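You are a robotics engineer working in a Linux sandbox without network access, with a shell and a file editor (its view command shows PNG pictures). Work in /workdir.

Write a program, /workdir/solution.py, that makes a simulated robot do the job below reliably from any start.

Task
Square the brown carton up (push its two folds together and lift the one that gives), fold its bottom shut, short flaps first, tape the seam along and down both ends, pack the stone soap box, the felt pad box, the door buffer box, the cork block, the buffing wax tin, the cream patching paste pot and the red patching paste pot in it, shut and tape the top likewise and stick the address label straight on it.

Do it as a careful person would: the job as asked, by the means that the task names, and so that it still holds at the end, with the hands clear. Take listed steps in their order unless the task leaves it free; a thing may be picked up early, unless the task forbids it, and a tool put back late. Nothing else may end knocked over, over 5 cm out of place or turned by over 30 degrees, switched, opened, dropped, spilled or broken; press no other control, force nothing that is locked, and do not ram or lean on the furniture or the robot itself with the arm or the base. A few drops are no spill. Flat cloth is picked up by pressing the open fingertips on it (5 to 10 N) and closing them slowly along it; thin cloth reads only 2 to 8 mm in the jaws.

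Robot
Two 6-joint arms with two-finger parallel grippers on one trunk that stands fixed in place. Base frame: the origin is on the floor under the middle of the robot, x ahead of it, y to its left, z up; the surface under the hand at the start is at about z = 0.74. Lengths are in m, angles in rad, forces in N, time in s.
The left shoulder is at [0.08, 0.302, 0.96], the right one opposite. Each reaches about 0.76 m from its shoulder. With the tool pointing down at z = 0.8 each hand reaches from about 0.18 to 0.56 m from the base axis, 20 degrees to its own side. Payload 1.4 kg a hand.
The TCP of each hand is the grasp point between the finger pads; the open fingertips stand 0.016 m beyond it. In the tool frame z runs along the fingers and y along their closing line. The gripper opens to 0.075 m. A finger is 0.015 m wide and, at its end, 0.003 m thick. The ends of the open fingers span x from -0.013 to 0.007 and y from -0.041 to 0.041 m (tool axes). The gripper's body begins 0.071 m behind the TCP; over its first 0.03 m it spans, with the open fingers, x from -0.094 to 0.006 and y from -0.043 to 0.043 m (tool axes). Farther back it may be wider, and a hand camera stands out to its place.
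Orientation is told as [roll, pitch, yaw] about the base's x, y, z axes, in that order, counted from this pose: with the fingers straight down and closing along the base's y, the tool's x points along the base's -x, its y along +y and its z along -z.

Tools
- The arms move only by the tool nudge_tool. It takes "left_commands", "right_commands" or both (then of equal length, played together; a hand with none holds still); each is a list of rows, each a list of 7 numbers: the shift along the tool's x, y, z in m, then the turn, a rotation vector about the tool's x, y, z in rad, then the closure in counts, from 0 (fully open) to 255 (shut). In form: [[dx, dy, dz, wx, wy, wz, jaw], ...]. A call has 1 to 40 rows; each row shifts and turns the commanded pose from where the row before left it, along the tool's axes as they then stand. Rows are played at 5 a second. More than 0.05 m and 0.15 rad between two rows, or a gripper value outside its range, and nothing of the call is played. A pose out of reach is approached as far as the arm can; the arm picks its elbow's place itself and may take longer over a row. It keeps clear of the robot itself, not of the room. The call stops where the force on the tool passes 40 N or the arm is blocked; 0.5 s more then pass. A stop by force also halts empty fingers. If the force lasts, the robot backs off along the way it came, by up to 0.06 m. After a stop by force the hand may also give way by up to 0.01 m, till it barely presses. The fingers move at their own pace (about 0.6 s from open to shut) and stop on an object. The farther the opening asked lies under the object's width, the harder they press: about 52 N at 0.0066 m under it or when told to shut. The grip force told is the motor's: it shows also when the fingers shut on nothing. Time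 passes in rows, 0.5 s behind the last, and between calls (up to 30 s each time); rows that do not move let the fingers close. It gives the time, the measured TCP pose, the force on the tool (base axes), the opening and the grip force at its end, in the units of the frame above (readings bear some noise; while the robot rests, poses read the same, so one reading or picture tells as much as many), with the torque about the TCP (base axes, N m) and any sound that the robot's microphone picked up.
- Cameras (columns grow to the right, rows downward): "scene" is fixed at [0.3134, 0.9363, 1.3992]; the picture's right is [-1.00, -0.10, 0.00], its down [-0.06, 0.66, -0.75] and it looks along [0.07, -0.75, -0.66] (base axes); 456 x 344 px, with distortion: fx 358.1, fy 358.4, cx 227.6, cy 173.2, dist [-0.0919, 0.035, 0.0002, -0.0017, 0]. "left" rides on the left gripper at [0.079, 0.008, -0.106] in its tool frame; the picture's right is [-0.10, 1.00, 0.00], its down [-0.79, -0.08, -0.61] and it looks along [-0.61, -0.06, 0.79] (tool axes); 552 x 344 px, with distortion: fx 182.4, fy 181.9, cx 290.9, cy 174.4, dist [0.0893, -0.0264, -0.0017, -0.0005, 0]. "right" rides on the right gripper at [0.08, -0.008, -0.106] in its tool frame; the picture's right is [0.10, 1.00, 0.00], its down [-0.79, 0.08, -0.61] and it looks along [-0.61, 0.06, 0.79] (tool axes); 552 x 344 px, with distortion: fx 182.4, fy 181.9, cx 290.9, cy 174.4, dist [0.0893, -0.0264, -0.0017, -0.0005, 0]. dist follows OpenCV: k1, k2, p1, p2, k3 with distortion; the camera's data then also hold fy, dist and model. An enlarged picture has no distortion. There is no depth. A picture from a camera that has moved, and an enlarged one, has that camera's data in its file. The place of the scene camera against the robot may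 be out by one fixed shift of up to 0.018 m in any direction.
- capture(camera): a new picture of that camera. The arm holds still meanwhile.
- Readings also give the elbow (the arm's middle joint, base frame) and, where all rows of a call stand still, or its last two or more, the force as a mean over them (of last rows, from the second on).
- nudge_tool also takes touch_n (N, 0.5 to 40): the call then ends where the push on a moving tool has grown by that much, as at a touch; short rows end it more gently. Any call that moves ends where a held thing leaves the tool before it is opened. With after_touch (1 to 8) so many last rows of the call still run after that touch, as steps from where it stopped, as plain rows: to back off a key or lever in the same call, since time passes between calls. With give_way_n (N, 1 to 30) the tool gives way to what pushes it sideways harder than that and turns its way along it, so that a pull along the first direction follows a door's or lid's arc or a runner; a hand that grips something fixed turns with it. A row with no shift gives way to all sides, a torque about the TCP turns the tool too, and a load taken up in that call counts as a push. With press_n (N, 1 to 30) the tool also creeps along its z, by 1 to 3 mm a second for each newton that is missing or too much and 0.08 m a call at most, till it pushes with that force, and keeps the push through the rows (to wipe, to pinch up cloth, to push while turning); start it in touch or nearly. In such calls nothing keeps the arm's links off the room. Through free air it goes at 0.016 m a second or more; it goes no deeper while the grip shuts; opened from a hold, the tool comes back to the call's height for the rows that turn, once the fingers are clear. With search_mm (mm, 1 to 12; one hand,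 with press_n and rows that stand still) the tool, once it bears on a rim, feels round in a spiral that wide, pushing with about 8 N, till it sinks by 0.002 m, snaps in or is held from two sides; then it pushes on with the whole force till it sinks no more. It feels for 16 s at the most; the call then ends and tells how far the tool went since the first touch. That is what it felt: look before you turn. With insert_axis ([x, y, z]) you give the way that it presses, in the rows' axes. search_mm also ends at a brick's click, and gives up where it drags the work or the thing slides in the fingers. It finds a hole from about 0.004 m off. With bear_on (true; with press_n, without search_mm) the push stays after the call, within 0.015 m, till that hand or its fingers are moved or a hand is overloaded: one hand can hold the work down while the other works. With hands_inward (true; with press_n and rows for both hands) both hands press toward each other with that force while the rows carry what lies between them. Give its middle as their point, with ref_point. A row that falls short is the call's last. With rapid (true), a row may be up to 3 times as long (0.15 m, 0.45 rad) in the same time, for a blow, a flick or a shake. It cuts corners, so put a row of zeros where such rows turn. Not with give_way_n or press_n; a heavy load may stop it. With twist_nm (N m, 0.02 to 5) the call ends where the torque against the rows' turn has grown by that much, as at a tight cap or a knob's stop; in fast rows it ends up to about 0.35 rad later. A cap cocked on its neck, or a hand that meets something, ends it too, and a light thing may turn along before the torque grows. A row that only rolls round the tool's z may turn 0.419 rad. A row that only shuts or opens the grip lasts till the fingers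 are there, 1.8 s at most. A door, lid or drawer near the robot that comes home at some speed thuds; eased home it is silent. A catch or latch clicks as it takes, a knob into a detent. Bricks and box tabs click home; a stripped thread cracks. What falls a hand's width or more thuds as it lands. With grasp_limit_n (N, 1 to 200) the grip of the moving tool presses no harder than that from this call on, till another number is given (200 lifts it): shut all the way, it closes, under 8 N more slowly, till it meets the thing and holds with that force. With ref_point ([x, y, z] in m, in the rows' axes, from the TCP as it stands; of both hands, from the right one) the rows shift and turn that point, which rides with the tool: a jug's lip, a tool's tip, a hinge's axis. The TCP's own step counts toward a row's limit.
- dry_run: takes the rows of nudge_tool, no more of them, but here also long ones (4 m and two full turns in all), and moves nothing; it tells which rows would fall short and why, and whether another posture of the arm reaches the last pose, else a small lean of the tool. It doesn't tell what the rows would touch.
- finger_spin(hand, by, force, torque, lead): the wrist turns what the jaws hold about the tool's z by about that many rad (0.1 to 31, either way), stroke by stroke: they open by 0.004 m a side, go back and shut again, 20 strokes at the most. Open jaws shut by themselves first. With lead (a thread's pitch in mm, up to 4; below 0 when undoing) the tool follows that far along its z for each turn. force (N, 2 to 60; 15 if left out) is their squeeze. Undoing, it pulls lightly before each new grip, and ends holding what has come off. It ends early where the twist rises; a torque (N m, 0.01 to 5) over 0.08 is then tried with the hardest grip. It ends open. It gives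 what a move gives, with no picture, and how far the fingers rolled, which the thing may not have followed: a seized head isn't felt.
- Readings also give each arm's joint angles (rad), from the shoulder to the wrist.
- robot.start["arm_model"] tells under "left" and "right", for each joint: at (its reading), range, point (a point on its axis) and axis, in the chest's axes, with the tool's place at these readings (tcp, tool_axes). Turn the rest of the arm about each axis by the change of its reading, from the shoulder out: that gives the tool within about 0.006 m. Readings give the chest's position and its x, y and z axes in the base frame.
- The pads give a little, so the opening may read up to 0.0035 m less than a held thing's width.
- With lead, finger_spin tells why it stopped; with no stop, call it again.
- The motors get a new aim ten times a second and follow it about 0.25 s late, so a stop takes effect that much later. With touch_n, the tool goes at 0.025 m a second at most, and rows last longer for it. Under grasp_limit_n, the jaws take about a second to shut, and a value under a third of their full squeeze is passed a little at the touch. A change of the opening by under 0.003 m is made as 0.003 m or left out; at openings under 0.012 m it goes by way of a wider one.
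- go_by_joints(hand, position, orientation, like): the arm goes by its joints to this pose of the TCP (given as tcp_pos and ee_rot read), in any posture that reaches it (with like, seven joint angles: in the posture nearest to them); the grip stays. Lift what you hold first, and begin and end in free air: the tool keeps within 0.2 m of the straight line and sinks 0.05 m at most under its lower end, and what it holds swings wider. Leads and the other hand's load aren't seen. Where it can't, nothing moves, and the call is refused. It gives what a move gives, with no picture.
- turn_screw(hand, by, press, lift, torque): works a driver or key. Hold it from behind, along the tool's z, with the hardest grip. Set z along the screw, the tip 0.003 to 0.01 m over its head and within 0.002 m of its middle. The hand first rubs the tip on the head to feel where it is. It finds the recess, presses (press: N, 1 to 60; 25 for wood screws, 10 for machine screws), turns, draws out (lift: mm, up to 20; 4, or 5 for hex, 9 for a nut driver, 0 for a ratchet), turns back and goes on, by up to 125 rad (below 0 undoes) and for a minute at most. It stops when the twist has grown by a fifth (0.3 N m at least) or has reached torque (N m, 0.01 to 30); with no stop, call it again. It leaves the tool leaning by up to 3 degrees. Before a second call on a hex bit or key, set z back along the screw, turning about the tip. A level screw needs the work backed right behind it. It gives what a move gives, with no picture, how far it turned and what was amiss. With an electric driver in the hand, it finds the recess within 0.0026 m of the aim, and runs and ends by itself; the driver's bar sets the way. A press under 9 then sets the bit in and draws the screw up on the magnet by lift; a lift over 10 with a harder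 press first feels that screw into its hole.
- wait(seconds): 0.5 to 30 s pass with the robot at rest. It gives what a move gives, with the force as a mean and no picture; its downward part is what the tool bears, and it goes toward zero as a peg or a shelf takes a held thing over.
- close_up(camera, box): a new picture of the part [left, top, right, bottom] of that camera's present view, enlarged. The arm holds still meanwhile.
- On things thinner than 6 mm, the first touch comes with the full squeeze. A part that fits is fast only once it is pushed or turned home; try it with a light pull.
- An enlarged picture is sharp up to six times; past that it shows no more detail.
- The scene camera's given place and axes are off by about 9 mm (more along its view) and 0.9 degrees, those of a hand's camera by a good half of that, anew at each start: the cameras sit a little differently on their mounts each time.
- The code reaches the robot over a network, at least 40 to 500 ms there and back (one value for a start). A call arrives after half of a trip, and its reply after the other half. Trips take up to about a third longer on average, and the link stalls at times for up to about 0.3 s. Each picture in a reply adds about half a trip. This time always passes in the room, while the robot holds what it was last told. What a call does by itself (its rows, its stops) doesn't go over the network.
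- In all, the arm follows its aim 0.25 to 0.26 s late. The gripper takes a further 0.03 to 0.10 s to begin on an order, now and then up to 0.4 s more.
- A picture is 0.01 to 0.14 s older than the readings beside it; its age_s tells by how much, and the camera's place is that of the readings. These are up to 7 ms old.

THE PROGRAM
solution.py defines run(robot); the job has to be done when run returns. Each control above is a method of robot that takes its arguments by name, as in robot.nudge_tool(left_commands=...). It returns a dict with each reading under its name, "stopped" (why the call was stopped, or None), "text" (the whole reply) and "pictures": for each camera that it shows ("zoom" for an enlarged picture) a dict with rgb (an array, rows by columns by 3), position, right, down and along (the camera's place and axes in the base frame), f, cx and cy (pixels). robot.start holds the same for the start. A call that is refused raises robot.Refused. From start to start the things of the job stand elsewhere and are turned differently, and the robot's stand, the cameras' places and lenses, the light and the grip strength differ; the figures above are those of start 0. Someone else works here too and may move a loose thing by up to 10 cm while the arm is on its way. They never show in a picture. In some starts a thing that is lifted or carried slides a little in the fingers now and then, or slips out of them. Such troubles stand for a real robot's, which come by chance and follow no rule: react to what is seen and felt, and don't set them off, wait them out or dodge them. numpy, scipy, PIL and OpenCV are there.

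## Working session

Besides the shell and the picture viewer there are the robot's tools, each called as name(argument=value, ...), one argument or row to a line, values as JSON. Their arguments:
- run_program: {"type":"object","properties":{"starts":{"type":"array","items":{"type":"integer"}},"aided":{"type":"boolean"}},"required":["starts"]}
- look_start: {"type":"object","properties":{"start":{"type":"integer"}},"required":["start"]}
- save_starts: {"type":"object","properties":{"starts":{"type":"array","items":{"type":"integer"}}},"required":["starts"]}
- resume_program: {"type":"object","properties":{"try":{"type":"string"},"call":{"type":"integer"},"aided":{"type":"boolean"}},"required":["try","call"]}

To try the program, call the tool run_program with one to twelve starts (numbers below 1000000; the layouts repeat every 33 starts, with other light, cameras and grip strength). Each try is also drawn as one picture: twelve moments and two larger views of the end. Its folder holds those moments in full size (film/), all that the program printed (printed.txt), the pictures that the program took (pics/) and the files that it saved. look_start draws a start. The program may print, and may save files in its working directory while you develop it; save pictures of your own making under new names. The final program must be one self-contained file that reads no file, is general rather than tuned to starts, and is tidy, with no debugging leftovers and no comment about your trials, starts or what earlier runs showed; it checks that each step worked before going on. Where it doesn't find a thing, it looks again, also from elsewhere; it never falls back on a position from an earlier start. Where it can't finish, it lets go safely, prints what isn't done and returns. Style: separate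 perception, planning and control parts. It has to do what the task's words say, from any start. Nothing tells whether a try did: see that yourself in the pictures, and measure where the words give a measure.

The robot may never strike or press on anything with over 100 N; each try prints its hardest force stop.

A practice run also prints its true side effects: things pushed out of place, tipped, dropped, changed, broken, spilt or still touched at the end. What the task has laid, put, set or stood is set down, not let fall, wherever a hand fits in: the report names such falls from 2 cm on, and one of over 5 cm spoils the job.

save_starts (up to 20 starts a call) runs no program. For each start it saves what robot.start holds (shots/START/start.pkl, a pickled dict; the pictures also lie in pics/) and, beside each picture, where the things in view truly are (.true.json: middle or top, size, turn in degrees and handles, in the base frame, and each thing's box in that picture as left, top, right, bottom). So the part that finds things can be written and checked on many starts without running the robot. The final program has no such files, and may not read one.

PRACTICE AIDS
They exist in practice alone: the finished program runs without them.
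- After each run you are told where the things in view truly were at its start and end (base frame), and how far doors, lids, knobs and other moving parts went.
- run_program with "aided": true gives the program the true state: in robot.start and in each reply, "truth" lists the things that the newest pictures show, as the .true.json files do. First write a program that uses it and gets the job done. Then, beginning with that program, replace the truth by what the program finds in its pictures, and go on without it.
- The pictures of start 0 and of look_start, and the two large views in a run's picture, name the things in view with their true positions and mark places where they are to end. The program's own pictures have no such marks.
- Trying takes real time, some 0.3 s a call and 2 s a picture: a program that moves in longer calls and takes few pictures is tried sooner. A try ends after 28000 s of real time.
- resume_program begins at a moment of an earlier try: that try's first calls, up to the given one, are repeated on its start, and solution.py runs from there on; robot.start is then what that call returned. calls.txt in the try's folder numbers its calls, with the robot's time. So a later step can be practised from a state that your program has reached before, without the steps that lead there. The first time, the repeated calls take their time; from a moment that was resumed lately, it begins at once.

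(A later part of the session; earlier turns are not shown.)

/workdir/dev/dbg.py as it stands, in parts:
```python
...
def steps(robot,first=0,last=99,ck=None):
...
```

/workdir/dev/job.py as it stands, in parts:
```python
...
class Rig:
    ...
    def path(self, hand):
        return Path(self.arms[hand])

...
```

resume_program(
  try="115_start89",
  call=49,
  aided=true,
)

```text
start 89: the program ran to its end; ended at 216 s after 69 calls; force stops 0; side effects: none; picture: runs/117_start89/film.png
truly, at the start (base frame, m): stone soap box middle [0.344, 0.462, 0.754], turned -29.0 degrees; brown carton inside top [0.44, 0.155, 0.818], turned -90.0 degrees; felt pad box middle [0.49, 0.51, 0.756], turned 140.0 degrees; door buffer box middle [0.671, 0.221, 0.752], turned 13.0 degrees; cork block middle [0.662, 0.002, 0.753], turned 145.0 degrees; buffing wax tin middle [0.456, 0.381, 0.755], turned -111.0 degrees; patching paste pot middle [0.62, 0.431, 0.76], turned -41.0 degrees; patching paste pot middle [0.502, 0.306, 0.76], turned 99.0 degrees; address label middle [0.56, -0.365, 0.815], turned -90.0 degrees; brown carton back bottom flap middle [0.396, 0.005, 0.751], turned to 0.0 degrees (shut 90.0, open 0.0); brown carton left bottom flap middle [0.4, 0.19, 0.748], turned to 0.0 degrees (shut 90.0, open 0.0); brown carton back wall middle [0.485, 0.005, 0.751], turned to 178.0 degrees (shut 90.0, open 0.0); brown carton front bottom flap middle [0.396, 0.155, 0.742], turned to 0.0 degrees (shut 90.0, open 0.0); brown carton left wall middle [0.485, 0.19, 0.748], turned to 2.0 degrees (shut 90.0, open 0.0); brown carton back top flap middle [0.574, 0.005, 0.751], turned to 0.0 degrees (shut 90.0, open 0.0); red tape gun middle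 [0.504, -0.219, 0.769], turned 7.0 degrees
truly, at the end (base frame, m): brown carton middle [0.463, 0.074, 0.742], turned -89.0 degrees; stone soap box middle [0.344, 0.462, 0.754], turned -29.0 degrees; brown carton inside top [0.419, 0.073, 0.818], turned -89.0 degrees; felt pad box middle [0.49, 0.51, 0.756], turned 140.0 degrees; door buffer box middle [0.377, 0.36, 0.752], turned 10.0 degrees; cork block middle [0.538, 0.383, 0.753], turned 27.0 degrees; buffing wax tin middle [0.456, 0.381, 0.755], turned -111.0 degrees; patching paste pot middle [0.62, 0.431, 0.76], turned -41.0 degrees; patching paste pot middle [0.502, 0.306, 0.76], turned 99.0 degrees; address label middle [0.56, -0.365, 0.815], turned -90.0 degrees; brown carton back bottom flap middle [0.374, 0.079, 0.895], turned to 0.0 degrees (shut 90.0, open 0.0); brown carton left bottom flap middle [0.377, 0.188, 0.819], turned to -0.0 degrees (shut 90.0, open 0.0); brown carton back wall middle [0.463, 0.08, 0.895], turned to 87.6 degrees (shut 90.0, open 0.0); brown carton left wall middle [0.462, 0.189, 0.819], turned to 92.4 degrees (shut 90.0, open 0.0); brown carton right bottom flap middle [0.38, -0.036, 0.819], turned to -0.0 degrees (shut 90.0, open 0.0); brown carton back top flap middle [0.552, 0.081, 0.895], turned to 0.0 degrees (shut 90.0, open 0.0)
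truly, parts that move: brown carton back bottom flap turns from 90 (shut) to 0 (open) degrees: 0 at the start, 0 to 0 on the way, 0 at the end; brown carton left bottom flap turns from 90 (shut) to 0 (open) degrees: 0 at the start, 0 to 0 on the way, -0 at the end; brown carton back wall turns from 90 (shut) to 0 (open) degrees: 178 at the start, 45 to 178 on the way, 87.6 at the end; brown carton front bottom flap turns from 90 (shut) to 0 (open) degrees: 0 at the start, 0 to 0.1 on the way, 0.1 at the end; brown carton left wall turns from 90 (shut) to 0 (open) degrees: 2 at the start, 2 to 135 on the way, 92.4 at the end; brown carton back top flap turns from 90 (shut) to 0 (open) degrees: 0 at the start, 0 to 0 on the way, 0 at the end; brown carton left top flap turns from 90 (shut) to 0 (open) degrees: 0 at the start, 0 to 0 on the way, 0 at the end; brown carton front top flap turns from 90 (shut) to 0 (open) degrees: 0 at the start, 0 to 0 on the way, 0 at the end
```

```bash
cd /workdir; cat runs/117*/log.txt | cut -c1-200
```

```text
#51 still gun 1.12/v0.87 (539,-206,7.0) d2,-0 z0
#54 lift gun True w22
#60 still gun 1.21/v0.82 (366,-420,69.7) d1,-0 z0
#64 still door buff 1.00/v1.00 (674,223,14.2) d4,1 z4
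#69 lift door buff True w39 turn0 p32 r0 a0 s0
#74 SEARCH cork block
#77  found True (670,-1,64.9)
#85 lift cork bloc True w44 turn0 p48 r-16 a-30 s0
CKPT 01 call 90 t 141.7
#93 still flat 1.07/v0.84 (486,72,0.5) d4,-0 z0
#98 still flat 1.12/v0.85 (467,17,1.3) d32,1 z0
#103 still flat 1.16/v0.84 (464,2,0.4) d18,0 z0
#110 push_folds 0.0 True z-1.6 [ 2  0 -2] s350 [ 6 12 12] s318 W=52.3 |[465, 83, 744] y-89 t1
#118 t=215 see<raise_walls bottom lying (463,78,1.1) s2 0.77/e0.62/v0.92 err(-5,3,0.2) |[465, 73, 742] y-89 t0
CKPT 02 call 118 t 215.0
```

resume_program(
  try="115_start85",
  call=202,
  aided=true,
)

```text
start 85: the program ran to its end; ended at 1215 s after 338 calls; force stops 0; side effects: none; picture: runs/118_start85/film.png
truly, at the start (base frame, m): brown carton middle [0.466, 0.09, 0.742], turned -66.0 degrees; stone soap box middle [0.393, 0.341, 0.754], turned 166.0 degrees; brown carton inside top [0.425, 0.072, 0.818], turned -66.0 degrees; felt pad box middle [0.413, 0.466, 0.756], turned 72.0 degrees; door buffer box middle [0.593, 0.448, 0.752], turned -174.0 degrees; cork block middle [0.666, 0.075, 0.753], turned -144.0 degrees; buffing wax tin middle [0.497, 0.344, 0.755], turned -20.0 degrees; patching paste pot middle [0.392, 0.252, 0.76], turned 9.0 degrees; patching paste pot middle [0.624, 0.362, 0.76], turned 164.0 degrees; address label middle [0.454, -0.463, 0.815], turned -106.0 degrees; brown carton front bottom flap middle [0.385, 0.054, 0.742], turned to 0.0 degrees (shut 90.0, open 0.0); brown carton left bottom flap middle [0.374, 0.088, 0.748], turned to 0.0 degrees (shut 90.0, open 0.0); brown carton back bottom flap middle [0.446, -0.083, 0.751], turned to 0.0 degrees (shut 90.0, open 0.0); brown carton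 left wall middle [0.451, 0.123, 0.748], turned to 2.0 degrees (shut 90.0, open 0.0); brown carton back wall middle [0.527, -0.046, 0.751], turned to 178.0 degrees (shut 90.0, open 0.0); red tape gun middle [0.454, -0.269, 0.769], turned 7.0 degrees
truly, at the end (base frame, m): brown carton middle [0.511, 0.082, 0.792], turned -82.0 degrees; stone soap box middle [0.411, 0.002, 0.761], turned 92.0 degrees; brown carton inside top [0.435, 0.071, 0.748], turned -82.0 degrees; felt pad box middle [0.395, 0.077, 0.762], turned -84.0 degrees; door buffer box middle [0.459, 0.144, 0.76], turned 96.0 degrees; cork block middle [0.487, 0.015, 0.76], turned -158.0 degrees; buffing wax tin middle [0.473, 0.079, 0.758], turned -108.0 degrees; patching paste pot middle [0.395, 0.067, 0.797], turned -69.0 degrees; patching paste pot middle [0.476, 0.073, 0.793], turned 82.0 degrees; address label middle [0.398, 0.067, 0.845], turned 10.0 degrees; brown carton left wall middle [0.42, 0.178, 0.792], turned to 87.4 degrees (shut 90.0, open 0.0); red tape gun middle [0.463, -0.27, 0.769], turned 4.0 degrees; label feeder middle [0.479, -0.471, 0.777], turned -106.0 degrees; brown carton back top flap middle [0.398, 0.059, 0.843], turned to 90.1 degrees (shut 90.0, open 0.0); brown carton front top flap middle [0.474, 0.076, 0.843], turned to 90.2 degrees (shut 90.0, open 0.0); brown carton left bottom flap middle [0.427, 0.141, 0.745], turned to 89.7 degrees (shut 90.0, open 0.0)
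truly, parts that move: brown carton front bottom flap turns from 90 (shut) to 0 (open) degrees: 0 at the start, 0 to 90.4 on the way, 90.2 at the end; brown carton left bottom flap turns from 90 (shut) to 0 (open) degrees: 0 at the start, 0 to 93.3 on the way, 89.7 at the end; brown carton back bottom flap turns from 90 (shut) to 0 (open) degrees: 0 at the start, 0 to 90.4 on the way, 90 at the end; brown carton left wall turns from 90 (shut) to 0 (open) degrees: 2 at the start, 2 to 87.4 on the way, 87.4 at the end; brown carton back wall turns from 90 (shut) to 0 (open) degrees: 178 at the start, 92.6 to 178 on the way, 92.6 at the end; brown carton right bottom flap turns from 90 (shut) to 0 (open) degrees: 93.5 at the start, 89.7 to 93.5 on the way, 89.7 at the end; brown carton front top flap turns from 90 (shut) to 0 (open) degrees: 0.6 at the start, 0.3 to 90.4 on the way, 90.2 at the end; brown carton left top flap turns from 90 (shut) to 0 (open) degrees: -0 at the start, -88.1 to 150.8 on the way, 91.5 at the end
```

```bash
cd /workdir; cat runs/118*/log.txt | cut -c1-170
```

```text
#205 still gun 0.96/v0.79 (318,-388,70.2) d5,0 z0
#208 lift gun True w22
#215 seat 0.0 1
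    #228 heard snap
#236 t=527 see<lay_tape bottom  (444,-31,52.8) l90 r92 f90 n90 0.64/e0.59/v0.97 0.49/e0.46/v0.91 err(-2,1,1.1) lbf=93 rbf=94 |[402, -94, 866] y-36 t90
#239 cover [0.0, 1.0, 1.0, 1.0]
CKPT 05 call 239 t 530.8
#249 t=557 see<turn top lying (440,39,21.9)  0.70/e0.56/v0.92 0.39/e0.24/v0.98 err(0,5,0.9) lbf=92 |[444, 40, 895] y-67 t180
#258 t=579 see<turn top  (418,28,24.2)  0.66/e0.58/v0.98 0.32/e0.28/v0.96 err(4,3,0.6) |[488, 64, 792] y-65 t90
CKPT 06 call 258 t 579.0
#272 t=610 see<bend top  (418,30,24.6) l-51 r-51 0.71/e0.59/v0.96 err(4,1,0.2) ltf=-51 rtf=-51 |[487, 66, 792] y-65 t90
#275 still stone soa 1.12/v1.00 (398,344,-13.6) d3,1 z0
#278 lift stone soa True w48 turn0 p27 r0 a0 s-9
#282 put [2 1 5]
#284 in_slot 0.86/v0.82 d7,-7
#287 t=642 see<move_good top  (419,30,24.5) l-51 r-51 0.69/e0.57/v0.97 err(3,0,0.4) ltf=-51 rtf=-51 |[487, 65, 792] y-65 t90
#291 still felt pad  1.03/v1.00 (417,469,71.9) d2,0 z0
#294 lift felt pad  True w44 turn0 p6 r0 a0 s9
#299 put [2 1 1]
#301 in_slot 0.84/v0.81 d3,-1
#304 t=678 see<move_good top  (419,30,24.5) l-51 r-51 0.69/e0.57/v0.98 err(3,0,0.4) ltf=-51 rtf=-51 |[487, 65, 792] y-65 t90
#308 still door buff 1.14/v1.00 (595,451,5.6) d4,-1 z0
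#313 lift door buff True w39 turn0 p20 r0 a0 s0
#320 still door buff 1.16/v1.00 (418,360,11.4) d2,2 z0
#323 lift door buff True w39 turn0 p-9 r0 a0 s12
#328 put [0 1 0]
#330 in_slot 1.18/v1.00 d1,-1
#333 t=734 see<move_good top  (418,31,24.6) l-51 r-51 0.71/e0.59/v0.98 err(2,0,0.2) ltf=-51 rtf=-51 |[487, 65, 792] y-65 t90
#337 still cork bloc 0.87/v1.00 (505,425,-196.8) d7,3 z0
#340 lift cork bloc True w44 turn180 p30 r0 a0 s-10
#344 put [4 3 2]
#346 in_slot 0.92/v1.00 d2,8
#349 t=766 see<move_good top  (419,32,24.8) l-51 r-51 0.68/e0.56/v0.97 err(3,-0,0.1) ltf=-51 rtf=-51 |[487, 66, 792] y-65 t90
#351 still buffing w 1.03/v1.00 (499,347,0.0) d2,0 z0
#354 lift buffing w True w53 turn5 p5 r0 a0 s0
#359 put [1 2 1]
#361 in_slot 1.27/v1.00 d3,0
#364 t=797 see<move_good top  (418,30,24.5) l-51 r-51 0.70/e0.58/v0.97 err(4,1,0.3) ltf=-51 rtf=-51 |[487, 66, 792] y-65 t90
#368 still cream pat 1.06/v1.00 (499,501,32.3) d2,0 z0
#371 lift cream pat True w45 turn-7 p12 r0 a0 s0
#376 put [0 0 1]
#378 in_slot 0.89/v1.00 d2,0
#381 t=830 see<move_good top  (419,30,24.8) l-51 r-51 0.69/e0.57/v0.96 err(4,0,0.1) ltf=-51 rtf=-51 |[487, 66, 792] y-65 t90
#385 still red patch 1.13/v1.00 (626,363,0.0) d3,0 z0
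#390 lift red patch True w45 turn6 p24 r0 a0 s0
#395 put [3 1 0]
#397 in_slot 1.08/v1.00 d5,0
#400 t=866 see<move_good top  (419,31,24.8) l-51 r-51 0.68/e0.57/v0.97 err(4,-0,0.1) ltf=-51 rtf=-51 |[487, 66, 792] y-65 t90
ston(-63,-35,7 y-7 t0) felt(18,-40,6 y-2 t5) door(71,34,8 y-2 t0) cork(-60,42,7 y13 t0) buff(5,38,4 y-26 t0) patc(9,-42,37 y13 t5) patc(-2,41,34 y-16 t0)
CKPT 07 call 400 t 865.6
#418 t=920 see<bend top  (418,32,25.0) l90 r94 0.71/e0.58/v0.99 err(3,0,-0.2) ltf=93 rtf=93 |[487, 66, 792] y-65 t90
#427 t=942 see<slide top  (449,-32,46.4) l90 r94 0.64/e0.55/v0.99 0.40/e0.34/v0.97 err(5,-1,-0.6) ltf=92 rtf=89 |[498, 25, 792] y-44 t90
#442 t=971 see<bend top  (450,-33,46.5) l90 r94 f54 n52 0.73/e0.63/v0.97 err(6,-1,-0.6) btf=52 ftf=52 ltf=92 rtf=89 |[498, 25, 792] y-44 t90
CKPT 08 call 442 t 971.2
#445 still gun 1.05/v0.80 (328,-379,69.6) d13,-1 z0
#448 lift gun True w22
#455 seat 0.0 4
#458 seat 0.0 4
    #461 heard snap, rip
    #469 heard rip, snap, rip
    #471 heard snap
#478 t=1067 see<lay_tape top  (447,-36,45.8) l90 r94 f90 n90 0.72/e0.63/v1.00 0.49/e0.43/v0.96 err(6,3,0.0) btf=90 ltf=92 rtf=90 |[498, 25, 792] y-44 t90
#481 cover [1.0, 1.0, 1.0, 1.0]
CKPT 09 call 481 t 1070.9
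#489 t=1091 see<slide top  (436,71,-1.4) l90 r94 f90 n90 0.74/e0.59/v0.91 0.26/e0.12/v1.00 err(3,1,0.3) btf=90 ftf=90 ltf=92 rtf=90 |[514, 73, 792] y-91 t90
#498 t=1110 see<slide top  (438,69,6.9) l90 r94 f90 n90 0.76/e0.60/v0.92 0.76/e0.60/v0.92 err(3,1,0.9) btf=90 ftf=90 ltf=92 rtf=90 |[514, 82, 792] y-82 t90
#500 still gun 1.20/v0.83 (333,-381,69.9) d6,0 z0
#503 lift gun True w22
#511 still gun 1.07/v0.83 (499,-261,3.1) d6,-0 z0
CKPT 10 call 511 t 1134.0
#514 t=1137 see<stick_label top  (437,69,7.7) l90 r94 f90 n90 0.77/e0.62/v0.92 err(3,2,0.1) btf=90 ftf=90 ltf=92 rtf=90 |[514, 82, 792] y-82 t90
#514 label_lies 0.34/v1.00 d49,-0
#516 still label 1.15/v1.00 (454,-468,-16.1) d3,0 z0
#524 feeder 0.34 tilt 40 skew 0
#537 t=1208 see<stick_label top  (436,68,7.6) l90 r94 f90 n90 0.74/e0.63/v0.92 err(4,3,0.2) btf=90 ftf=90 ltf=92 rtf=90 |[514, 82, 792] y-82 t90
#537 label_lies 1.22/v1.00 d9,2
CKPT 11 call 537 t 1208.3
#537 back_off
```

```bash
cat > /workdir/solution.py <<'E'
import sys; sys.path.insert(0,'/workdir/dev')
from dbg import *
def run(robot): steps(robot,0,11)
E
nproc
```

```text
2
```

run_program(
  starts=[90,91,94,96,97,107,109,111],
  aided=true,
)

```text
start 90: the program ran to its end; ended at 424 s after 227 calls; force stops 0; side effects: none; picture: runs/119_start90/film.png
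truly, at the start (base frame, m): brown carton middle [0.408, 0.092, 0.742], turned -75.0 degrees; stone soap box middle [0.506, 0.381, 0.754], turned -137.0 degrees; brown carton inside top [0.365, 0.081, 0.818], turned -75.0 degrees; felt pad box middle [0.687, 0.237, 0.756], turned -82.0 degrees; door buffer box middle [0.419, 0.338, 0.752], turned 110.0 degrees; cork block middle [0.616, 0.378, 0.753], turned -20.0 degrees; buffing wax tin middle [0.309, 0.337, 0.755], turned 35.0 degrees; patching paste pot middle [0.59, 0.488, 0.76], turned -72.0 degrees; patching paste pot middle [0.609, -0.019, 0.76], turned -178.0 degrees; address label middle [0.514, -0.439, 0.815], turned -72.0 degrees; brown carton back bottom flap middle [0.361, -0.075, 0.751], turned to 0.0 degrees (shut 90.0, open 0.0); brown carton front bottom flap middle [0.322, 0.07, 0.742], turned to 0.0 degrees (shut 90.0, open 0.0); brown carton left bottom flap middle [0.317, 0.104, 0.748], turned to 0.0 degrees (shut 90.0, open 0.0); brown carton back wall middle [0.447, -0.052, 0.751], turned to 178.0 degrees (shut 90.0, open 0.0); brown carton left wall middle [0.399, 0.126, 0.748], turned to 2.0 degrees (shut 90.0, open 0.0); brown carton back top flap middle [0.533, -0.03, 0.751], turned to 0.0 degrees (shut 90.0, open 0.0)
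truly, at the end (base frame, m): brown carton middle [0.478, 0.089, 0.742], turned -91.0 degrees; stone soap box middle [0.506, 0.381, 0.754], turned -137.0 degrees; brown carton inside top [0.433, 0.09, 0.818], turned -91.0 degrees; felt pad box middle [0.402, 0.417, 0.756], turned -71.0 degrees; door buffer box middle [0.419, 0.338, 0.752], turned 110.0 degrees; cork block middle [0.616, 0.378, 0.753], turned -20.0 degrees; buffing wax tin middle [0.309, 0.337, 0.755], turned 35.0 degrees; patching paste pot middle [0.59, 0.488, 0.76], turned -72.0 degrees; patching paste pot middle [0.47, 0.46, 0.76], turned -125.0 degrees; address label middle [0.514, -0.439, 0.815], turned -72.0 degrees; red tape gun middle [0.353, -0.407, 0.769], turned 61.0 degrees; label feeder middle [0.539, -0.431, 0.777], turned -72.0 degrees; brown carton left bottom flap middle [0.393, 0.126, 0.748], turned to 0.0 degrees (shut 90.0, open 0.0); brown carton left wall middle [0.478, 0.124, 0.748], turned to 2.0 degrees (shut 90.0, open 0.0); brown carton right bottom flap middle [0.39, -0.094, 0.744], turned to -0.0 degrees (shut 90.0, open 0.0); brown carton front bottom flap middle [0.389, 0.091, 0.742], turned to 0.1 degrees (shut 90.0, open 0.0)
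truly, parts that move: brown carton back bottom flap turns from 90 (shut) to 0 (open) degrees: 0 at the start, 0 to 0.1 on the way, 0.1 at the end; brown carton front bottom flap turns from 90 (shut) to 0 (open) degrees: 0 at the start, 0 to 0.1 on the way, 0.1 at the end; brown carton left bottom flap turns from 90 (shut) to 0 (open) degrees: 0 at the start, 0 to 0 on the way, 0 at the end; brown carton back wall turns from 90 (shut) to 0 (open) degrees: 178 at the start, 178 to 178 on the way, 178 at the end; brown carton left wall turns from 90 (shut) to 0 (open) degrees: 2 at the start, 2 to 2 on the way, 2 at the end; brown carton back top flap turns from 90 (shut) to 0 (open) degrees: 0 at the start, 0 to 0.1 on the way, 0.1 at the end; brown carton left top flap turns from 90 (shut) to 0 (open) degrees: 0 at the start, 0 to 0 on the way, 0 at the end; brown carton right bottom flap turns from 90 (shut) to 0 (open) degrees: -0 at the start, -0.1 to -0 on the way, -0 at the end

start 91: the program ran to its end; ended at 1108 s after 511 calls; force stops 0; side effects: none; picture: runs/119_start91/film.png
truly, at the start (base frame, m): stone soap box middle [0.337, 0.322, 0.754], turned -180.0 degrees; brown carton inside top [0.419, 0.039, 0.818], turned -89.0 degrees; felt pad box middle [0.436, 0.224, 0.756], turned -35.0 degrees; door buffer box middle [0.539, 0.409, 0.752], turned -81.0 degrees; cork block middle [0.625, 0.223, 0.753], turned 76.0 degrees; buffing wax tin middle [0.329, 0.191, 0.755], turned -1.0 degrees; patching paste pot middle [0.539, 0.263, 0.76], turned -29.0 degrees; patching paste pot middle [0.288, 0.081, 0.76], turned -37.0 degrees; address label middle [0.421, -0.534, 0.815], turned -92.0 degrees; brown carton back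 bottom flap middle [0.378, -0.112, 0.751], turned to 0.0 degrees (shut 90.0, open 0.0); brown carton front bottom flap middle [0.374, 0.038, 0.742], turned to 0.0 degrees (shut 90.0, open 0.0); brown carton left bottom flap middle [0.377, 0.073, 0.748], turned to 0.0 degrees (shut 90.0, open 0.0); brown carton back wall middle [0.467, -0.11, 0.751], turned to 178.0 degrees (shut 90.0, open 0.0); brown carton left wall middle [0.462, 0.075, 0.748], turned to 2.0 degrees (shut 90.0, open 0.0); brown carton left top flap middle [0.547, 0.078, 0.748], turned to 0.0 degrees (shut 90.0, open 0.0); brown carton back top flap middle [0.556, -0.107, 0.751], turned to 0.0 degrees (shut 90.0, open 0.0)
truly, at the end (base frame, m): brown carton middle [0.527, 0.068, 0.792], turned -91.0 degrees; stone soap box middle [0.414, 0.003, 0.761], turned 87.0 degrees; brown carton inside top [0.45, 0.07, 0.748], turned -91.0 degrees; felt pad box middle [0.41, 0.079, 0.762], turned -92.0 degrees; door buffer box middle [0.484, 0.136, 0.76], turned 87.0 degrees; cork block middle [0.487, 0.003, 0.76], turned 9.0 degrees; buffing wax tin middle [0.486, 0.07, 0.758], turned -72.0 degrees; patching paste pot middle [0.409, 0.072, 0.797], turned -118.0 degrees; patching paste pot middle [0.486, 0.067, 0.793], turned -74.0 degrees; address label middle [0.413, 0.067, 0.845], turned -1.0 degrees; brown carton left top flap middle [0.453, 0.14, 0.838], turned to 91.5 degrees (shut 90.0, open 0.0); red tape gun middle [0.454, -0.373, 0.769], turned 7.0 degrees; brown carton left wall middle [0.452, 0.178, 0.792], turned to 87.4 degrees (shut 90.0, open 0.0); brown carton back top flap middle [0.411, 0.064, 0.843], turned to 90.1 degrees (shut 90.0, open 0.0); label feeder middle [0.447, -0.535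, 0.777], turned -92.0 degrees; brown carton front top flap middle [0.488, 0.069, 0.843], turned to 90.2 degrees (shut 90.0, open 0.0)
truly, parts that move: brown carton back bottom flap turns from 90 (shut) to 0 (open) degrees: 0 at the start, 0 to 90.4 on the way, 90 at the end; brown carton front bottom flap turns from 90 (shut) to 0 (open) degrees: 0 at the start, 0 to 90.4 on the way, 90.2 at the end; brown carton left bottom flap turns from 90 (shut) to 0 (open) degrees: 0 at the start, 0 to 154.1 on the way, 89.7 at the end; brown carton back wall turns from 90 (shut) to 0 (open) degrees: 178 at the start, 45 to 178 on the way, 92.6 at the end; brown carton left wall turns from 90 (shut) to 0 (open) degrees: 2 at the start, 2 to 135 on the way, 87.4 at the end; brown carton left top flap turns from 90 (shut) to 0 (open) degrees: 0 at the start, -87.4 to 150.8 on the way, 91.5 at the end; brown carton back top flap turns from 90 (shut) to 0 (open) degrees: 0 at the start, -0.5 to 90.4 on the way, 90.1 at the end; brown carton right bottom flap turns from 90 (shut) to 0 (open) degrees: -0 at the start, -0.1 to 154.4 on the way, 89.7 at the end

start 94: the program ran to its end; ended at 957 s after 425 calls; force stops 1, the hardest at 40 N; side effects: cp buffers on the floor; cp buffers was dropped, not set down; door buffer box was let fall 99 cm into its place; picture: runs/119_start94/film.png
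truly, at the start (base frame, m): brown carton middle [0.457, 0.034, 0.742], turned -92.0 degrees; stone soap box middle [0.465, 0.424, 0.754], turned -6.0 degrees; brown carton inside top [0.413, 0.036, 0.818], turned -92.0 degrees; felt pad box middle [0.693, 0.205, 0.756], turned 85.0 degrees; door buffer box middle [0.577, 0.347, 0.752], turned -100.0 degrees; cork block middle [0.603, 0.216, 0.753], turned 33.0 degrees; buffing wax tin middle [0.35, 0.339, 0.755], turned 5.0 degrees; patching paste pot middle [0.642, 0.424, 0.76], turned -74.0 degrees; patching paste pot middle [0.5, 0.271, 0.76], turned -121.0 degrees; address label middle [0.572, -0.505, 0.815], turned -78.0 degrees; brown carton front bottom flap middle [0.368, 0.037, 0.742], turned to 0.0 degrees (shut 90.0, open 0.0); brown carton back bottom flap middle [0.362, -0.112, 0.751], turned to 0.0 degrees (shut 90.0, open 0.0); brown carton left bottom flap middle [0.374, 0.072, 0.748], turned to 0.0 degrees (shut 90.0, open 0.0); brown carton back wall middle [0.451, -0.116, 0.751], turned to 178.0 degrees (shut 90.0, open 0.0); brown carton left wall middle [0.459, 0.069, 0.748], turned to 2.0 degrees (shut 90.0, open 0.0); brown carton front top flap middle [0.546, 0.03, 0.742], turned to 0.0 degrees (shut 90.0, open 0.0)
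truly, at the end (base frame, m): brown carton middle [0.483, 0.059, 0.792], turned -64.0 degrees; stone soap box middle [0.407, -0.054, 0.761], turned -69.0 degrees; cork block middle [0.351, 0.414, 0.753], turned 77.0 degrees; buffing wax tin middle [0.35, 0.339, 0.755], turned 5.0 degrees; patching paste pot middle [0.642, 0.424, 0.76], turned -74.0 degrees; patching paste pot middle [0.5, 0.271, 0.76], turned -121.0 degrees; address label middle [0.572, -0.505, 0.815], turned -78.0 degrees; brown carton left top flap middle [0.352, 0.15, 0.863], turned to -50.5 degrees (shut 90.0, open 0.0); red tape gun middle [0.417, -0.448, 0.769], turned 60.0 degrees; brown carton right top flap middle [0.478, -0.103, 0.864], turned to -50.3 degrees (shut 90.0, open 0.0); brown carton left wall middle [0.366, 0.124, 0.792], turned to 88.6 degrees (shut 90.0, open 0.0); brown carton front top flap middle [0.483, 0.059, 0.881], turned to 0.2 degrees (shut 90.0, open 0.0); brown carton back top flap middle [0.347, -0.012, 0.881], turned to -0.1 degrees (shut 90.0, open 0.0); brown carton right wall middle [0.464, -0.077, 0.792], turned to 88.6 degrees (shut 90.0, open 0.0); label feeder middle [0.598, -0.499, 0.777], turned -78.0 degrees; brown carton back wall middle [0.347, -0.012, 0.792], turned to 91.4 degrees (shut 90.0, open 0.0)
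truly, parts that move: brown carton front bottom flap turns from 90 (shut) to 0 (open) degrees: 0 at the start, 0 to 90.5 on the way, 90.3 at the end; brown carton back bottom flap turns from 90 (shut) to 0 (open) degrees: 0 at the start, 0 to 90.4 on the way, 90.1 at the end; brown carton left bottom flap turns from 90 (shut) to 0 (open) degrees: 0 at the start, 0 to 154.3 on the way, 90 at the end; brown carton back wall turns from 90 (shut) to 0 (open) degrees: 178 at the start, 45 to 178 on the way, 91.4 at the end; brown carton left wall turns from 90 (shut) to 0 (open) degrees: 2 at the start, 2 to 135 on the way, 88.6 at the end; brown carton front top flap turns from 90 (shut) to 0 (open) degrees: 0 at the start, -0.3 to 1.2 on the way, 0.2 at the end; brown carton back top flap turns from 90 (shut) to 0 (open) degrees: 0 at the start, -0.1 to 0.9 on the way, -0.1 at the end; brown carton right bottom flap turns from 90 (shut) to 0 (open) degrees: -0 at the start, -0 to 149.5 on the way, 90 at the end

start 96: the program ran to its end; ended at 1079 s after 491 calls; force stops 0; side effects: none; picture: runs/119_start96/film.png
truly, at the start (base frame, m): stone soap box middle [0.455, 0.514, 0.754], turned -117.0 degrees; brown carton inside top [0.421, 0.089, 0.818], turned -96.0 degrees; felt pad box middle [0.369, 0.364, 0.756], turned 102.0 degrees; door buffer box middle [0.642, 0.114, 0.752], turned 93.0 degrees; cork block middle [0.55, 0.257, 0.753], turned -29.0 degrees; buffing wax tin middle [0.364, 0.269, 0.755], turned -88.0 degrees; patching paste pot middle [0.509, 0.366, 0.76], turned -25.0 degrees; patching paste pot middle [0.46, 0.272, 0.76], turned 75.0 degrees; address label middle [0.43, -0.423, 0.815], turned -99.0 degrees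; label feeder middle [0.456, -0.427, 0.777], turned -99.0 degrees; red tape gun middle [0.454, -0.269, 0.769], turned 7.0 degrees; brown carton left bottom flap middle [0.385, 0.128, 0.748], turned to 0.0 degrees (shut 90.0, open 0.0); brown carton front bottom flap middle [0.377, 0.094, 0.742], turned to 0.0 degrees (shut 90.0, open 0.0); brown carton left wall middle [0.469, 0.12, 0.748], turned to 2.0 degrees (shut 90.0, open 0.0); brown carton right bottom flap middle [0.363, -0.091, 0.744], turned to -0.0 degrees (shut 90.0, open 0.0); brown carton left top flap middle [0.554, 0.111, 0.748], turned to 0.0 degrees (shut 90.0, open 0.0)
truly, at the end (base frame, m): brown carton middle [0.532, 0.078, 0.792], turned -87.0 degrees; stone soap box middle [0.422, 0.01, 0.761], turned 87.0 degrees; brown carton inside top [0.456, 0.074, 0.748], turned -87.0 degrees; felt pad box middle [0.416, 0.084, 0.762], turned -89.0 degrees; door buffer box middle [0.486, 0.139, 0.76], turned 90.0 degrees; cork block middle [0.497, 0.012, 0.76], turned -166.0 degrees; buffing wax tin middle [0.49, 0.076, 0.758], turned -164.0 degrees; patching paste pot middle [0.413, 0.075, 0.797], turned -124.0 degrees; patching paste pot middle [0.491, 0.071, 0.793], turned 13.0 degrees; address label middle [0.416, 0.076, 0.845], turned 2.0 degrees; label feeder middle [0.456, -0.427, 0.777], turned -99.0 degrees; red tape gun middle [0.465, -0.271, 0.769], turned 7.0 degrees; brown carton back top flap middle [0.417, 0.066, 0.843], turned to 90.1 degrees (shut 90.0, open 0.0); brown carton front top flap middle [0.494, 0.076, 0.843], turned to 90.2 degrees (shut 90.0, open 0.0); brown carton left bottom flap middle [0.454, 0.145, 0.745], turned to 89.7 degrees (shut 90.0, open 0.0); brown carton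 back wall middle [0.379, 0.064, 0.792], turned to 92.6 degrees (shut 90.0, open 0.0)
truly, parts that move: brown carton left bottom flap turns from 90 (shut) to 0 (open) degrees: 0 at the start, 0 to 156 on the way, 89.7 at the end; brown carton front bottom flap turns from 90 (shut) to 0 (open) degrees: 0 at the start, 0 to 90.5 on the way, 90 at the end; brown carton left wall turns from 90 (shut) to 0 (open) degrees: 2 at the start, 2 to 135 on the way, 87.4 at the end; brown carton right bottom flap turns from 90 (shut) to 0 (open) degrees: -0 at the start, -0 to 153.6 on the way, 89.7 at the end; brown carton left top flap turns from 90 (shut) to 0 (open) degrees: 0 at the start, -86.9 to 150.4 on the way, 91.1 at the end; brown carton right wall turns from 90 (shut) to 0 (open) degrees: 2 at the start, 2 to 135 on the way, 87.4 at the end; brown carton front top flap turns from 90 (shut) to 0 (open) degrees: 0 at the start, 0 to 90.3 on the way, 90.2 at the end; brown carton back bottom flap turns from 90 (shut) to 0 (open) degrees: 0 at the start, 0 to 90.4 on the way, 90 at the end

start 97: the program ran to its end; ended at 1078 s after 492 calls; force stops 0; side effects: none; picture: runs/119_start97/film.png
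truly, at the start (base frame, m): brown carton middle [0.353, 0.133, 0.742], turned -86.0 degrees; stone soap box middle [0.349, 0.559, 0.754], turned 122.0 degrees; brown carton inside top [0.308, 0.129, 0.818], turned -86.0 degrees; felt pad box middle [0.61, 0.344, 0.756], turned 179.0 degrees; door buffer box middle [0.518, 0.261, 0.752], turned 126.0 degrees; cork block middle [0.592, 0.05, 0.753], turned -136.0 degrees; buffing wax tin middle [0.288, 0.31, 0.755], turned 179.0 degrees; patching paste pot middle [0.363, 0.364, 0.76], turned -145.0 degrees; patching paste pot middle [0.481, 0.377, 0.76], turned -39.0 degrees; address label middle [0.411, -0.415, 0.815], turned -71.0 degrees; brown carton back bottom flap middle [0.275, -0.023, 0.751], turned to 0.0 degrees (shut 90.0, open 0.0); brown carton back wall middle [0.364, -0.017, 0.751], turned to 178.0 degrees (shut 90.0, open 0.0); brown carton front bottom flap middle [0.264, 0.126, 0.742], turned to 0.0 degrees (shut 90.0, open 0.0); brown carton left bottom flap middle [0.265, 0.162, 0.748], turned to 0.0 degrees (shut 90.0, open 0.0); brown carton left wall middle [0.35, 0.168, 0.748], turned to 2.0 degrees (shut 90.0, open 0.0); brown carton back top flap middle [0.452, -0.01, 0.751], turned to 0.0 degrees (shut 90.0, open 0.0)
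truly, at the end (base frame, m): brown carton middle [0.516, 0.056, 0.792], turned -91.0 degrees; stone soap box middle [0.4, -0.003, 0.761], turned -94.0 degrees; brown carton inside top [0.439, 0.058, 0.748], turned -91.0 degrees; felt pad box middle [0.399, 0.077, 0.762], turned 85.0 degrees; door buffer box middle [0.476, 0.127, 0.76], turned 86.0 degrees; cork block middle [0.473, -0.004, 0.76], turned -175.0 degrees; buffing wax tin middle [0.475, 0.059, 0.758], turned 58.0 degrees; patching paste pot middle [0.399, 0.062, 0.797], turned 120.0 degrees; patching paste pot middle [0.477, 0.057, 0.793], turned -137.0 degrees; address label middle [0.406, 0.067, 0.845], turned -2.0 degrees; brown carton left top flap middle [0.44, 0.132, 0.838], turned to 91.4 degrees (shut 90.0, open 0.0); label feeder middle [0.435, -0.406, 0.777], turned -71.0 degrees; brown carton left wall middle [0.441, 0.17, 0.792], turned to 90.1 degrees (shut 90.0, open 0.0); red tape gun middle [0.404, -0.222, 0.769], turned 7.0 degrees; brown carton back top flap middle [0.4, 0.059, 0.843], turned to 90.1 degrees (shut 90.0, open 0.0); brown carton front top flap middle [0.477, 0.057, 0.843], turned to 90.3 degrees (shut 90.0, open 0.0)
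truly, parts that move: brown carton back bottom flap turns from 90 (shut) to 0 (open) degrees: 0 at the start, -0.6 to 90.5 on the way, 90 at the end; brown carton back wall turns from 90 (shut) to 0 (open) degrees: 178 at the start, 45 to 178 on the way, 89.9 at the end; brown carton front bottom flap turns from 90 (shut) to 0 (open) degrees: 0 at the start, -0.3 to 90.5 on the way, 90 at the end; brown carton left bottom flap turns from 90 (shut) to 0 (open) degrees: 0 at the start, 0 to 152 on the way, 89.7 at the end; brown carton left wall turns from 90 (shut) to 0 (open) degrees: 2 at the start, 2 to 135 on the way, 90.1 at the end; brown carton back top flap turns from 90 (shut) to 0 (open) degrees: 0 at the start, 0 to 90.4 on the way, 90.1 at the end; brown carton left top flap turns from 90 (shut) to 0 (open) degrees: 0 at the start, -89.9 to 150.7 on the way, 91.4 at the end; brown carton front top flap turns from 90 (shut) to 0 (open) degrees: 0 at the start, 0 to 90.4 on the way, 90.3 at the end

start 107: the program ran to its end; ended at 1028 s after 492 calls; force stops 0; side effects: none; picture: runs/119_start107/film.png
truly, at the start (base frame, m): stone soap box middle [0.368, 0.382, 0.754], turned -13.0 degrees; brown carton inside top [0.425, 0.076, 0.818], turned -86.0 degrees; felt pad box middle [0.638, 0.483, 0.756], turned 155.0 degrees; door buffer box middle [0.584, 0.264, 0.752], turned -91.0 degrees; cork block middle [0.435, 0.488, 0.753], turned -109.0 degrees; buffing wax tin middle [0.378, 0.244, 0.755], turned 117.0 degrees; patching paste pot middle [0.503, 0.267, 0.76], turned -116.0 degrees; patching paste pot middle [0.715, 0.302, 0.76], turned 93.0 degrees; address label middle [0.58, -0.426, 0.815], turned -118.0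 degrees; brown carton back bottom flap middle [0.391, -0.076, 0.751], turned to 0.0 degrees (shut 90.0, open 0.0); brown carton front bottom flap middle [0.381, 0.073, 0.742], turned to 0.0 degrees (shut 90.0, open 0.0); brown carton left bottom flap middle [0.382, 0.109, 0.748], turned to 0.0 degrees (shut 90.0, open 0.0); brown carton back wall middle [0.479, -0.07, 0.751], turned to 178.0 degrees (shut 90.0, open 0.0); brown carton left wall middle [0.467, 0.114, 0.748], turned to 2.0 degrees (shut 90.0, open 0.0); brown carton back top flap middle [0.568, -0.064, 0.751], turned to 0.0 degrees (shut 90.0, open 0.0); brown carton front top flap middle [0.558, 0.085, 0.742], turned to 0.0 degrees (shut 90.0, open 0.0)
truly, at the end (base frame, m): brown carton middle [0.515, 0.076, 0.792], turned -87.0 degrees; stone soap box middle [0.41, 0.009, 0.761], turned -89.0 degrees; brown carton inside top [0.438, 0.072, 0.748], turned -87.0 degrees; felt pad box middle [0.398, 0.078, 0.762], turned 91.0 degrees; door buffer box middle [0.469, 0.14, 0.76], turned -91.0 degrees; cork block middle [0.483, 0.008, 0.76], turned -168.0 degrees; buffing wax tin middle [0.475, 0.08, 0.758], turned 45.0 degrees; patching paste pot middle [0.399, 0.07, 0.797], turned 157.0 degrees; patching paste pot middle [0.476, 0.074, 0.793], turned 19.0 degrees; address label middle [0.407, 0.072, 0.845], turned 2.0 degrees; brown carton back top flap middle [0.4, 0.064, 0.843], turned to 90.1 degrees (shut 90.0, open 0.0); red tape gun middle [0.507, -0.268, 0.769], turned 7.0 degrees; brown carton front top flap middle [0.477, 0.074, 0.843], turned to 90.2 degrees (shut 90.0, open 0.0); brown carton left bottom flap middle [0.436, 0.142, 0.745], turned to 89.7 degrees (shut 90.0, open 0.0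); brown carton back wall middle [0.362, 0.062, 0.792], turned to 92.6 degrees (shut 90.0, open 0.0); label feeder middle [0.603, -0.438, 0.777], turned -118.0 degrees
truly, parts that move: brown carton back bottom flap turns from 90 (shut) to 0 (open) degrees: 0 at the start, 0 to 90.4 on the way, 90 at the end; brown carton front bottom flap turns from 90 (shut) to 0 (open) degrees: 0 at the start, 0 to 90.4 on the way, 90 at the end; brown carton left bottom flap turns from 90 (shut) to 0 (open) degrees: 0 at the start, 0 to 152.3 on the way, 89.7 at the end; brown carton back wall turns from 90 (shut) to 0 (open) degrees: 178 at the start, 45 to 178 on the way, 92.6 at the end; brown carton left wall turns from 90 (shut) to 0 (open) degrees: 2 at the start, 2 to 135 on the way, 87.4 at the end; brown carton back top flap turns from 90 (shut) to 0 (open) degrees: 0 at the start, 0 to 90.3 on the way, 90.1 at the end; brown carton front top flap turns from 90 (shut) to 0 (open) degrees: 0 at the start, 0 to 90.4 on the way, 90.2 at the end; brown carton left top flap turns from 90 (shut) to 0 (open) degrees: 0 at the start, -86.2 to 150.8 on the way, 91.5 at the end

start 109: the program ran to its end; ended at 1116 s after 500 calls; force stops 0; side effects: none; picture: runs/119_start109/film.png
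truly, at the start (base frame, m): brown carton middle [0.447, 0.146, 0.742], turned -86.0 degrees; stone soap box middle [0.539, 0.503, 0.754], turned 157.0 degrees; brown carton inside top [0.403, 0.143, 0.818], turned -86.0 degrees; felt pad box middle [0.513, 0.591, 0.756], turned -93.0 degrees; door buffer box middle [0.496, 0.377, 0.752], turned 171.0 degrees; cork block middle [0.696, 0.24, 0.753], turned 18.0 degrees; buffing wax tin middle [0.405, 0.355, 0.755], turned 99.0 degrees; patching paste pot middle [0.569, 0.398, 0.76], turned 101.0 degrees; patching paste pot middle [0.402, 0.431, 0.76], turned 163.0 degrees; address label middle [0.541, -0.383, 0.815], turned -128.0 degrees; brown carton back bottom flap middle [0.37, -0.01, 0.751], turned to 0.0 degrees (shut 90.0, open 0.0); brown carton front bottom flap middle [0.359, 0.139, 0.742], turned to 0.0 degrees (shut 90.0, open 0.0); brown carton left bottom flap middle [0.36, 0.175, 0.748], turned to 0.0 degrees (shut 90.0, open 0.0); brown carton back wall middle [0.459, -0.003, 0.751], turned to 178.0 degrees (shut 90.0, open 0.0); brown carton left wall middle [0.445, 0.181, 0.748], turned to 2.0 degrees (shut 90.0, open 0.0); brown carton back top flap middle [0.547, 0.003, 0.751], turned to 0.0 degrees (shut 90.0, open 0.0)
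truly, at the end (base frame, m): brown carton middle [0.539, 0.058, 0.792], turned -91.0 degrees; stone soap box middle [0.427, -0.003, 0.761], turned 86.0 degrees; brown carton inside top [0.462, 0.06, 0.748], turned -91.0 degrees; felt pad box middle [0.423, 0.075, 0.762], turned 85.0 degrees; door buffer box middle [0.496, 0.137, 0.76], turned 85.0 degrees; cork block middle [0.501, -0.012, 0.76], turned 12.0 degrees; buffing wax tin middle [0.501, 0.056, 0.758], turned -4.0 degrees; patching paste pot middle [0.421, 0.058, 0.797], turned -2.0 degrees; patching paste pot middle [0.498, 0.06, 0.793], turned 56.0 degrees; address label middle [0.424, 0.061, 0.845], turned -3.0 degrees; brown carton left top flap middle [0.465, 0.13, 0.838], turned to 91.5 degrees (shut 90.0, open 0.0); brown carton left wall middle [0.464, 0.169, 0.792], turned to 87.4 degrees (shut 90.0, open 0.0); brown carton back top flap middle [0.423, 0.054, 0.843], turned to 90.1 degrees (shut 90.0, open 0.0); label feeder middle [0.561, -0.399, 0.777], turned -128.0 degrees; brown carton front top flap middle [0.501, 0.059, 0.843], turned to 90.2 degrees (shut 90.0, open 0.0); brown carton left bottom flap middle [0.465, 0.13, 0.745], turned to 89.7 degrees (shut 90.0, open 0.0)
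truly, parts that move: brown carton back bottom flap turns from 90 (shut) to 0 (open) degrees: 0 at the start, 0 to 90.4 on the way, 90 at the end; brown carton front bottom flap turns from 90 (shut) to 0 (open) degrees: 0 at the start, 0 to 90.4 on the way, 90 at the end; brown carton left bottom flap turns from 90 (shut) to 0 (open) degrees: 0 at the start, 0 to 153.7 on the way, 89.7 at the end; brown carton back wall turns from 90 (shut) to 0 (open) degrees: 178 at the start, 45 to 178 on the way, 92.6 at the end; brown carton left wall turns from 90 (shut) to 0 (open) degrees: 2 at the start, 2 to 135 on the way, 87.4 at the end; brown carton back top flap turns from 90 (shut) to 0 (open) degrees: 0 at the start, 0 to 90.4 on the way, 90.1 at the end; brown carton left top flap turns from 90 (shut) to 0 (open) degrees: 0 at the start, -90.4 to 150.8 on the way, 91.5 at the end; brown carton front top flap turns from 90 (shut) to 0 (open) degrees: 0 at the start, -0.4 to 90.3 on the way, 90.2 at the end

start 111: the program ran to its end; ended at 1186 s after 500 calls; force stops 0; side effects: none; picture: runs/119_start111/film.png
truly, at the start (base frame, m): brown carton middle [0.485, 0.105, 0.742], turned -90.0 degrees; stone soap box middle [0.381, 0.304, 0.754], turned 113.0 degrees; brown carton inside top [0.44, 0.105, 0.818], turned -90.0 degrees; felt pad box middle [0.67, 0.384, 0.756], turned -21.0 degrees; door buffer box middle [0.581, 0.364, 0.752], turned -88.0 degrees; cork block middle [0.559, 0.467, 0.753], turned -127.0 degrees; buffing wax tin middle [0.385, 0.49, 0.755], turned 10.0 degrees; patching paste pot middle [0.721, 0.248, 0.76], turned 94.0 degrees; patching paste pot middle [0.505, 0.318, 0.76], turned -22.0 degrees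; address label middle [0.56, -0.415, 0.815], turned -90.0 degrees; brown carton back bottom flap middle [0.396, -0.045, 0.751], turned to 0.0 degrees (shut 90.0, open 0.0); brown carton front bottom flap middle [0.396, 0.105, 0.742], turned to 0.0 degrees (shut 90.0, open 0.0); brown carton left bottom flap middle [0.4, 0.14, 0.748], turned to 0.0 degrees (shut 90.0, open 0.0); brown carton back wall middle [0.485, -0.045, 0.751], turned to 178.0 degrees (shut 90.0, open 0.0); brown carton left wall middle [0.485, 0.14, 0.748], turned to 2.0 degrees (shut 90.0, open 0.0); brown carton back top flap middle [0.574, -0.045, 0.751], turned to 0.0 degrees (shut 90.0, open 0.0)
truly, at the end (base frame, m): brown carton middle [0.526, 0.085, 0.792], turned -84.0 degrees; stone soap box middle [0.421, 0.007, 0.761], turned 92.0 degrees; brown carton inside top [0.45, 0.076, 0.748], turned -84.0 degrees; felt pad box middle [0.409, 0.08, 0.762], turned -86.0 degrees; door buffer box middle [0.475, 0.147, 0.76], turned 95.0 degrees; cork block middle [0.495, 0.013, 0.76], turned -165.0 degrees; buffing wax tin middle [0.483, 0.079, 0.758], turned -101.0 degrees; patching paste pot middle [0.409, 0.072, 0.797], turned 4.0 degrees; patching paste pot middle [0.486, 0.08, 0.793], turned -101.0 degrees; address label middle [0.416, 0.064, 0.845], turned 8.0 degrees; brown carton left top flap middle [0.443, 0.147, 0.838], turned to 91.7 degrees (shut 90.0, open 0.0); brown carton left wall middle [0.437, 0.184, 0.792], turned to 87.4 degrees (shut 90.0, open 0.0); red tape gun middle [0.508, -0.272, 0.769], turned 7.0 degrees; brown carton back top flap middle [0.412, 0.066, 0.843], turned to 90.1 degrees (shut 90.0, open 0.0); brown carton front top flap middle [0.488, 0.081,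 0.843], turned to 90.2 degrees (shut 90.0, open 0.0); label feeder middle [0.586, -0.415, 0.777], turned -90.0 degrees
truly, parts that move: brown carton back bottom flap turns from 90 (shut) to 0 (open) degrees: 0 at the start, 0 to 90.4 on the way, 90 at the end; brown carton front bottom flap turns from 90 (shut) to 0 (open) degrees: 0 at the start, 0 to 90.4 on the way, 90.2 at the end; brown carton left bottom flap turns from 90 (shut) to 0 (open) degrees: 0 at the start, 0 to 154.8 on the way, 89.7 at the end; brown carton back wall turns from 90 (shut) to 0 (open) degrees: 178 at the start, 45 to 178 on the way, 92.6 at the end; brown carton left wall turns from 90 (shut) to 0 (open) degrees: 2 at the start, 2 to 135 on the way, 87.4 at the end; brown carton back top flap turns from 90 (shut) to 0 (open) degrees: 0 at the start, -0.3 to 90.4 on the way, 90.1 at the end; brown carton left top flap turns from 90 (shut) to 0 (open) degrees: 0 at the start, -89.4 to 151 on the way, 91.7 at the end; brown carton right bottom flap turns from 90 (shut) to 0 (open) degrees: -0 at the start, -0 to 153.4 on the way, 89.7 at the end
```

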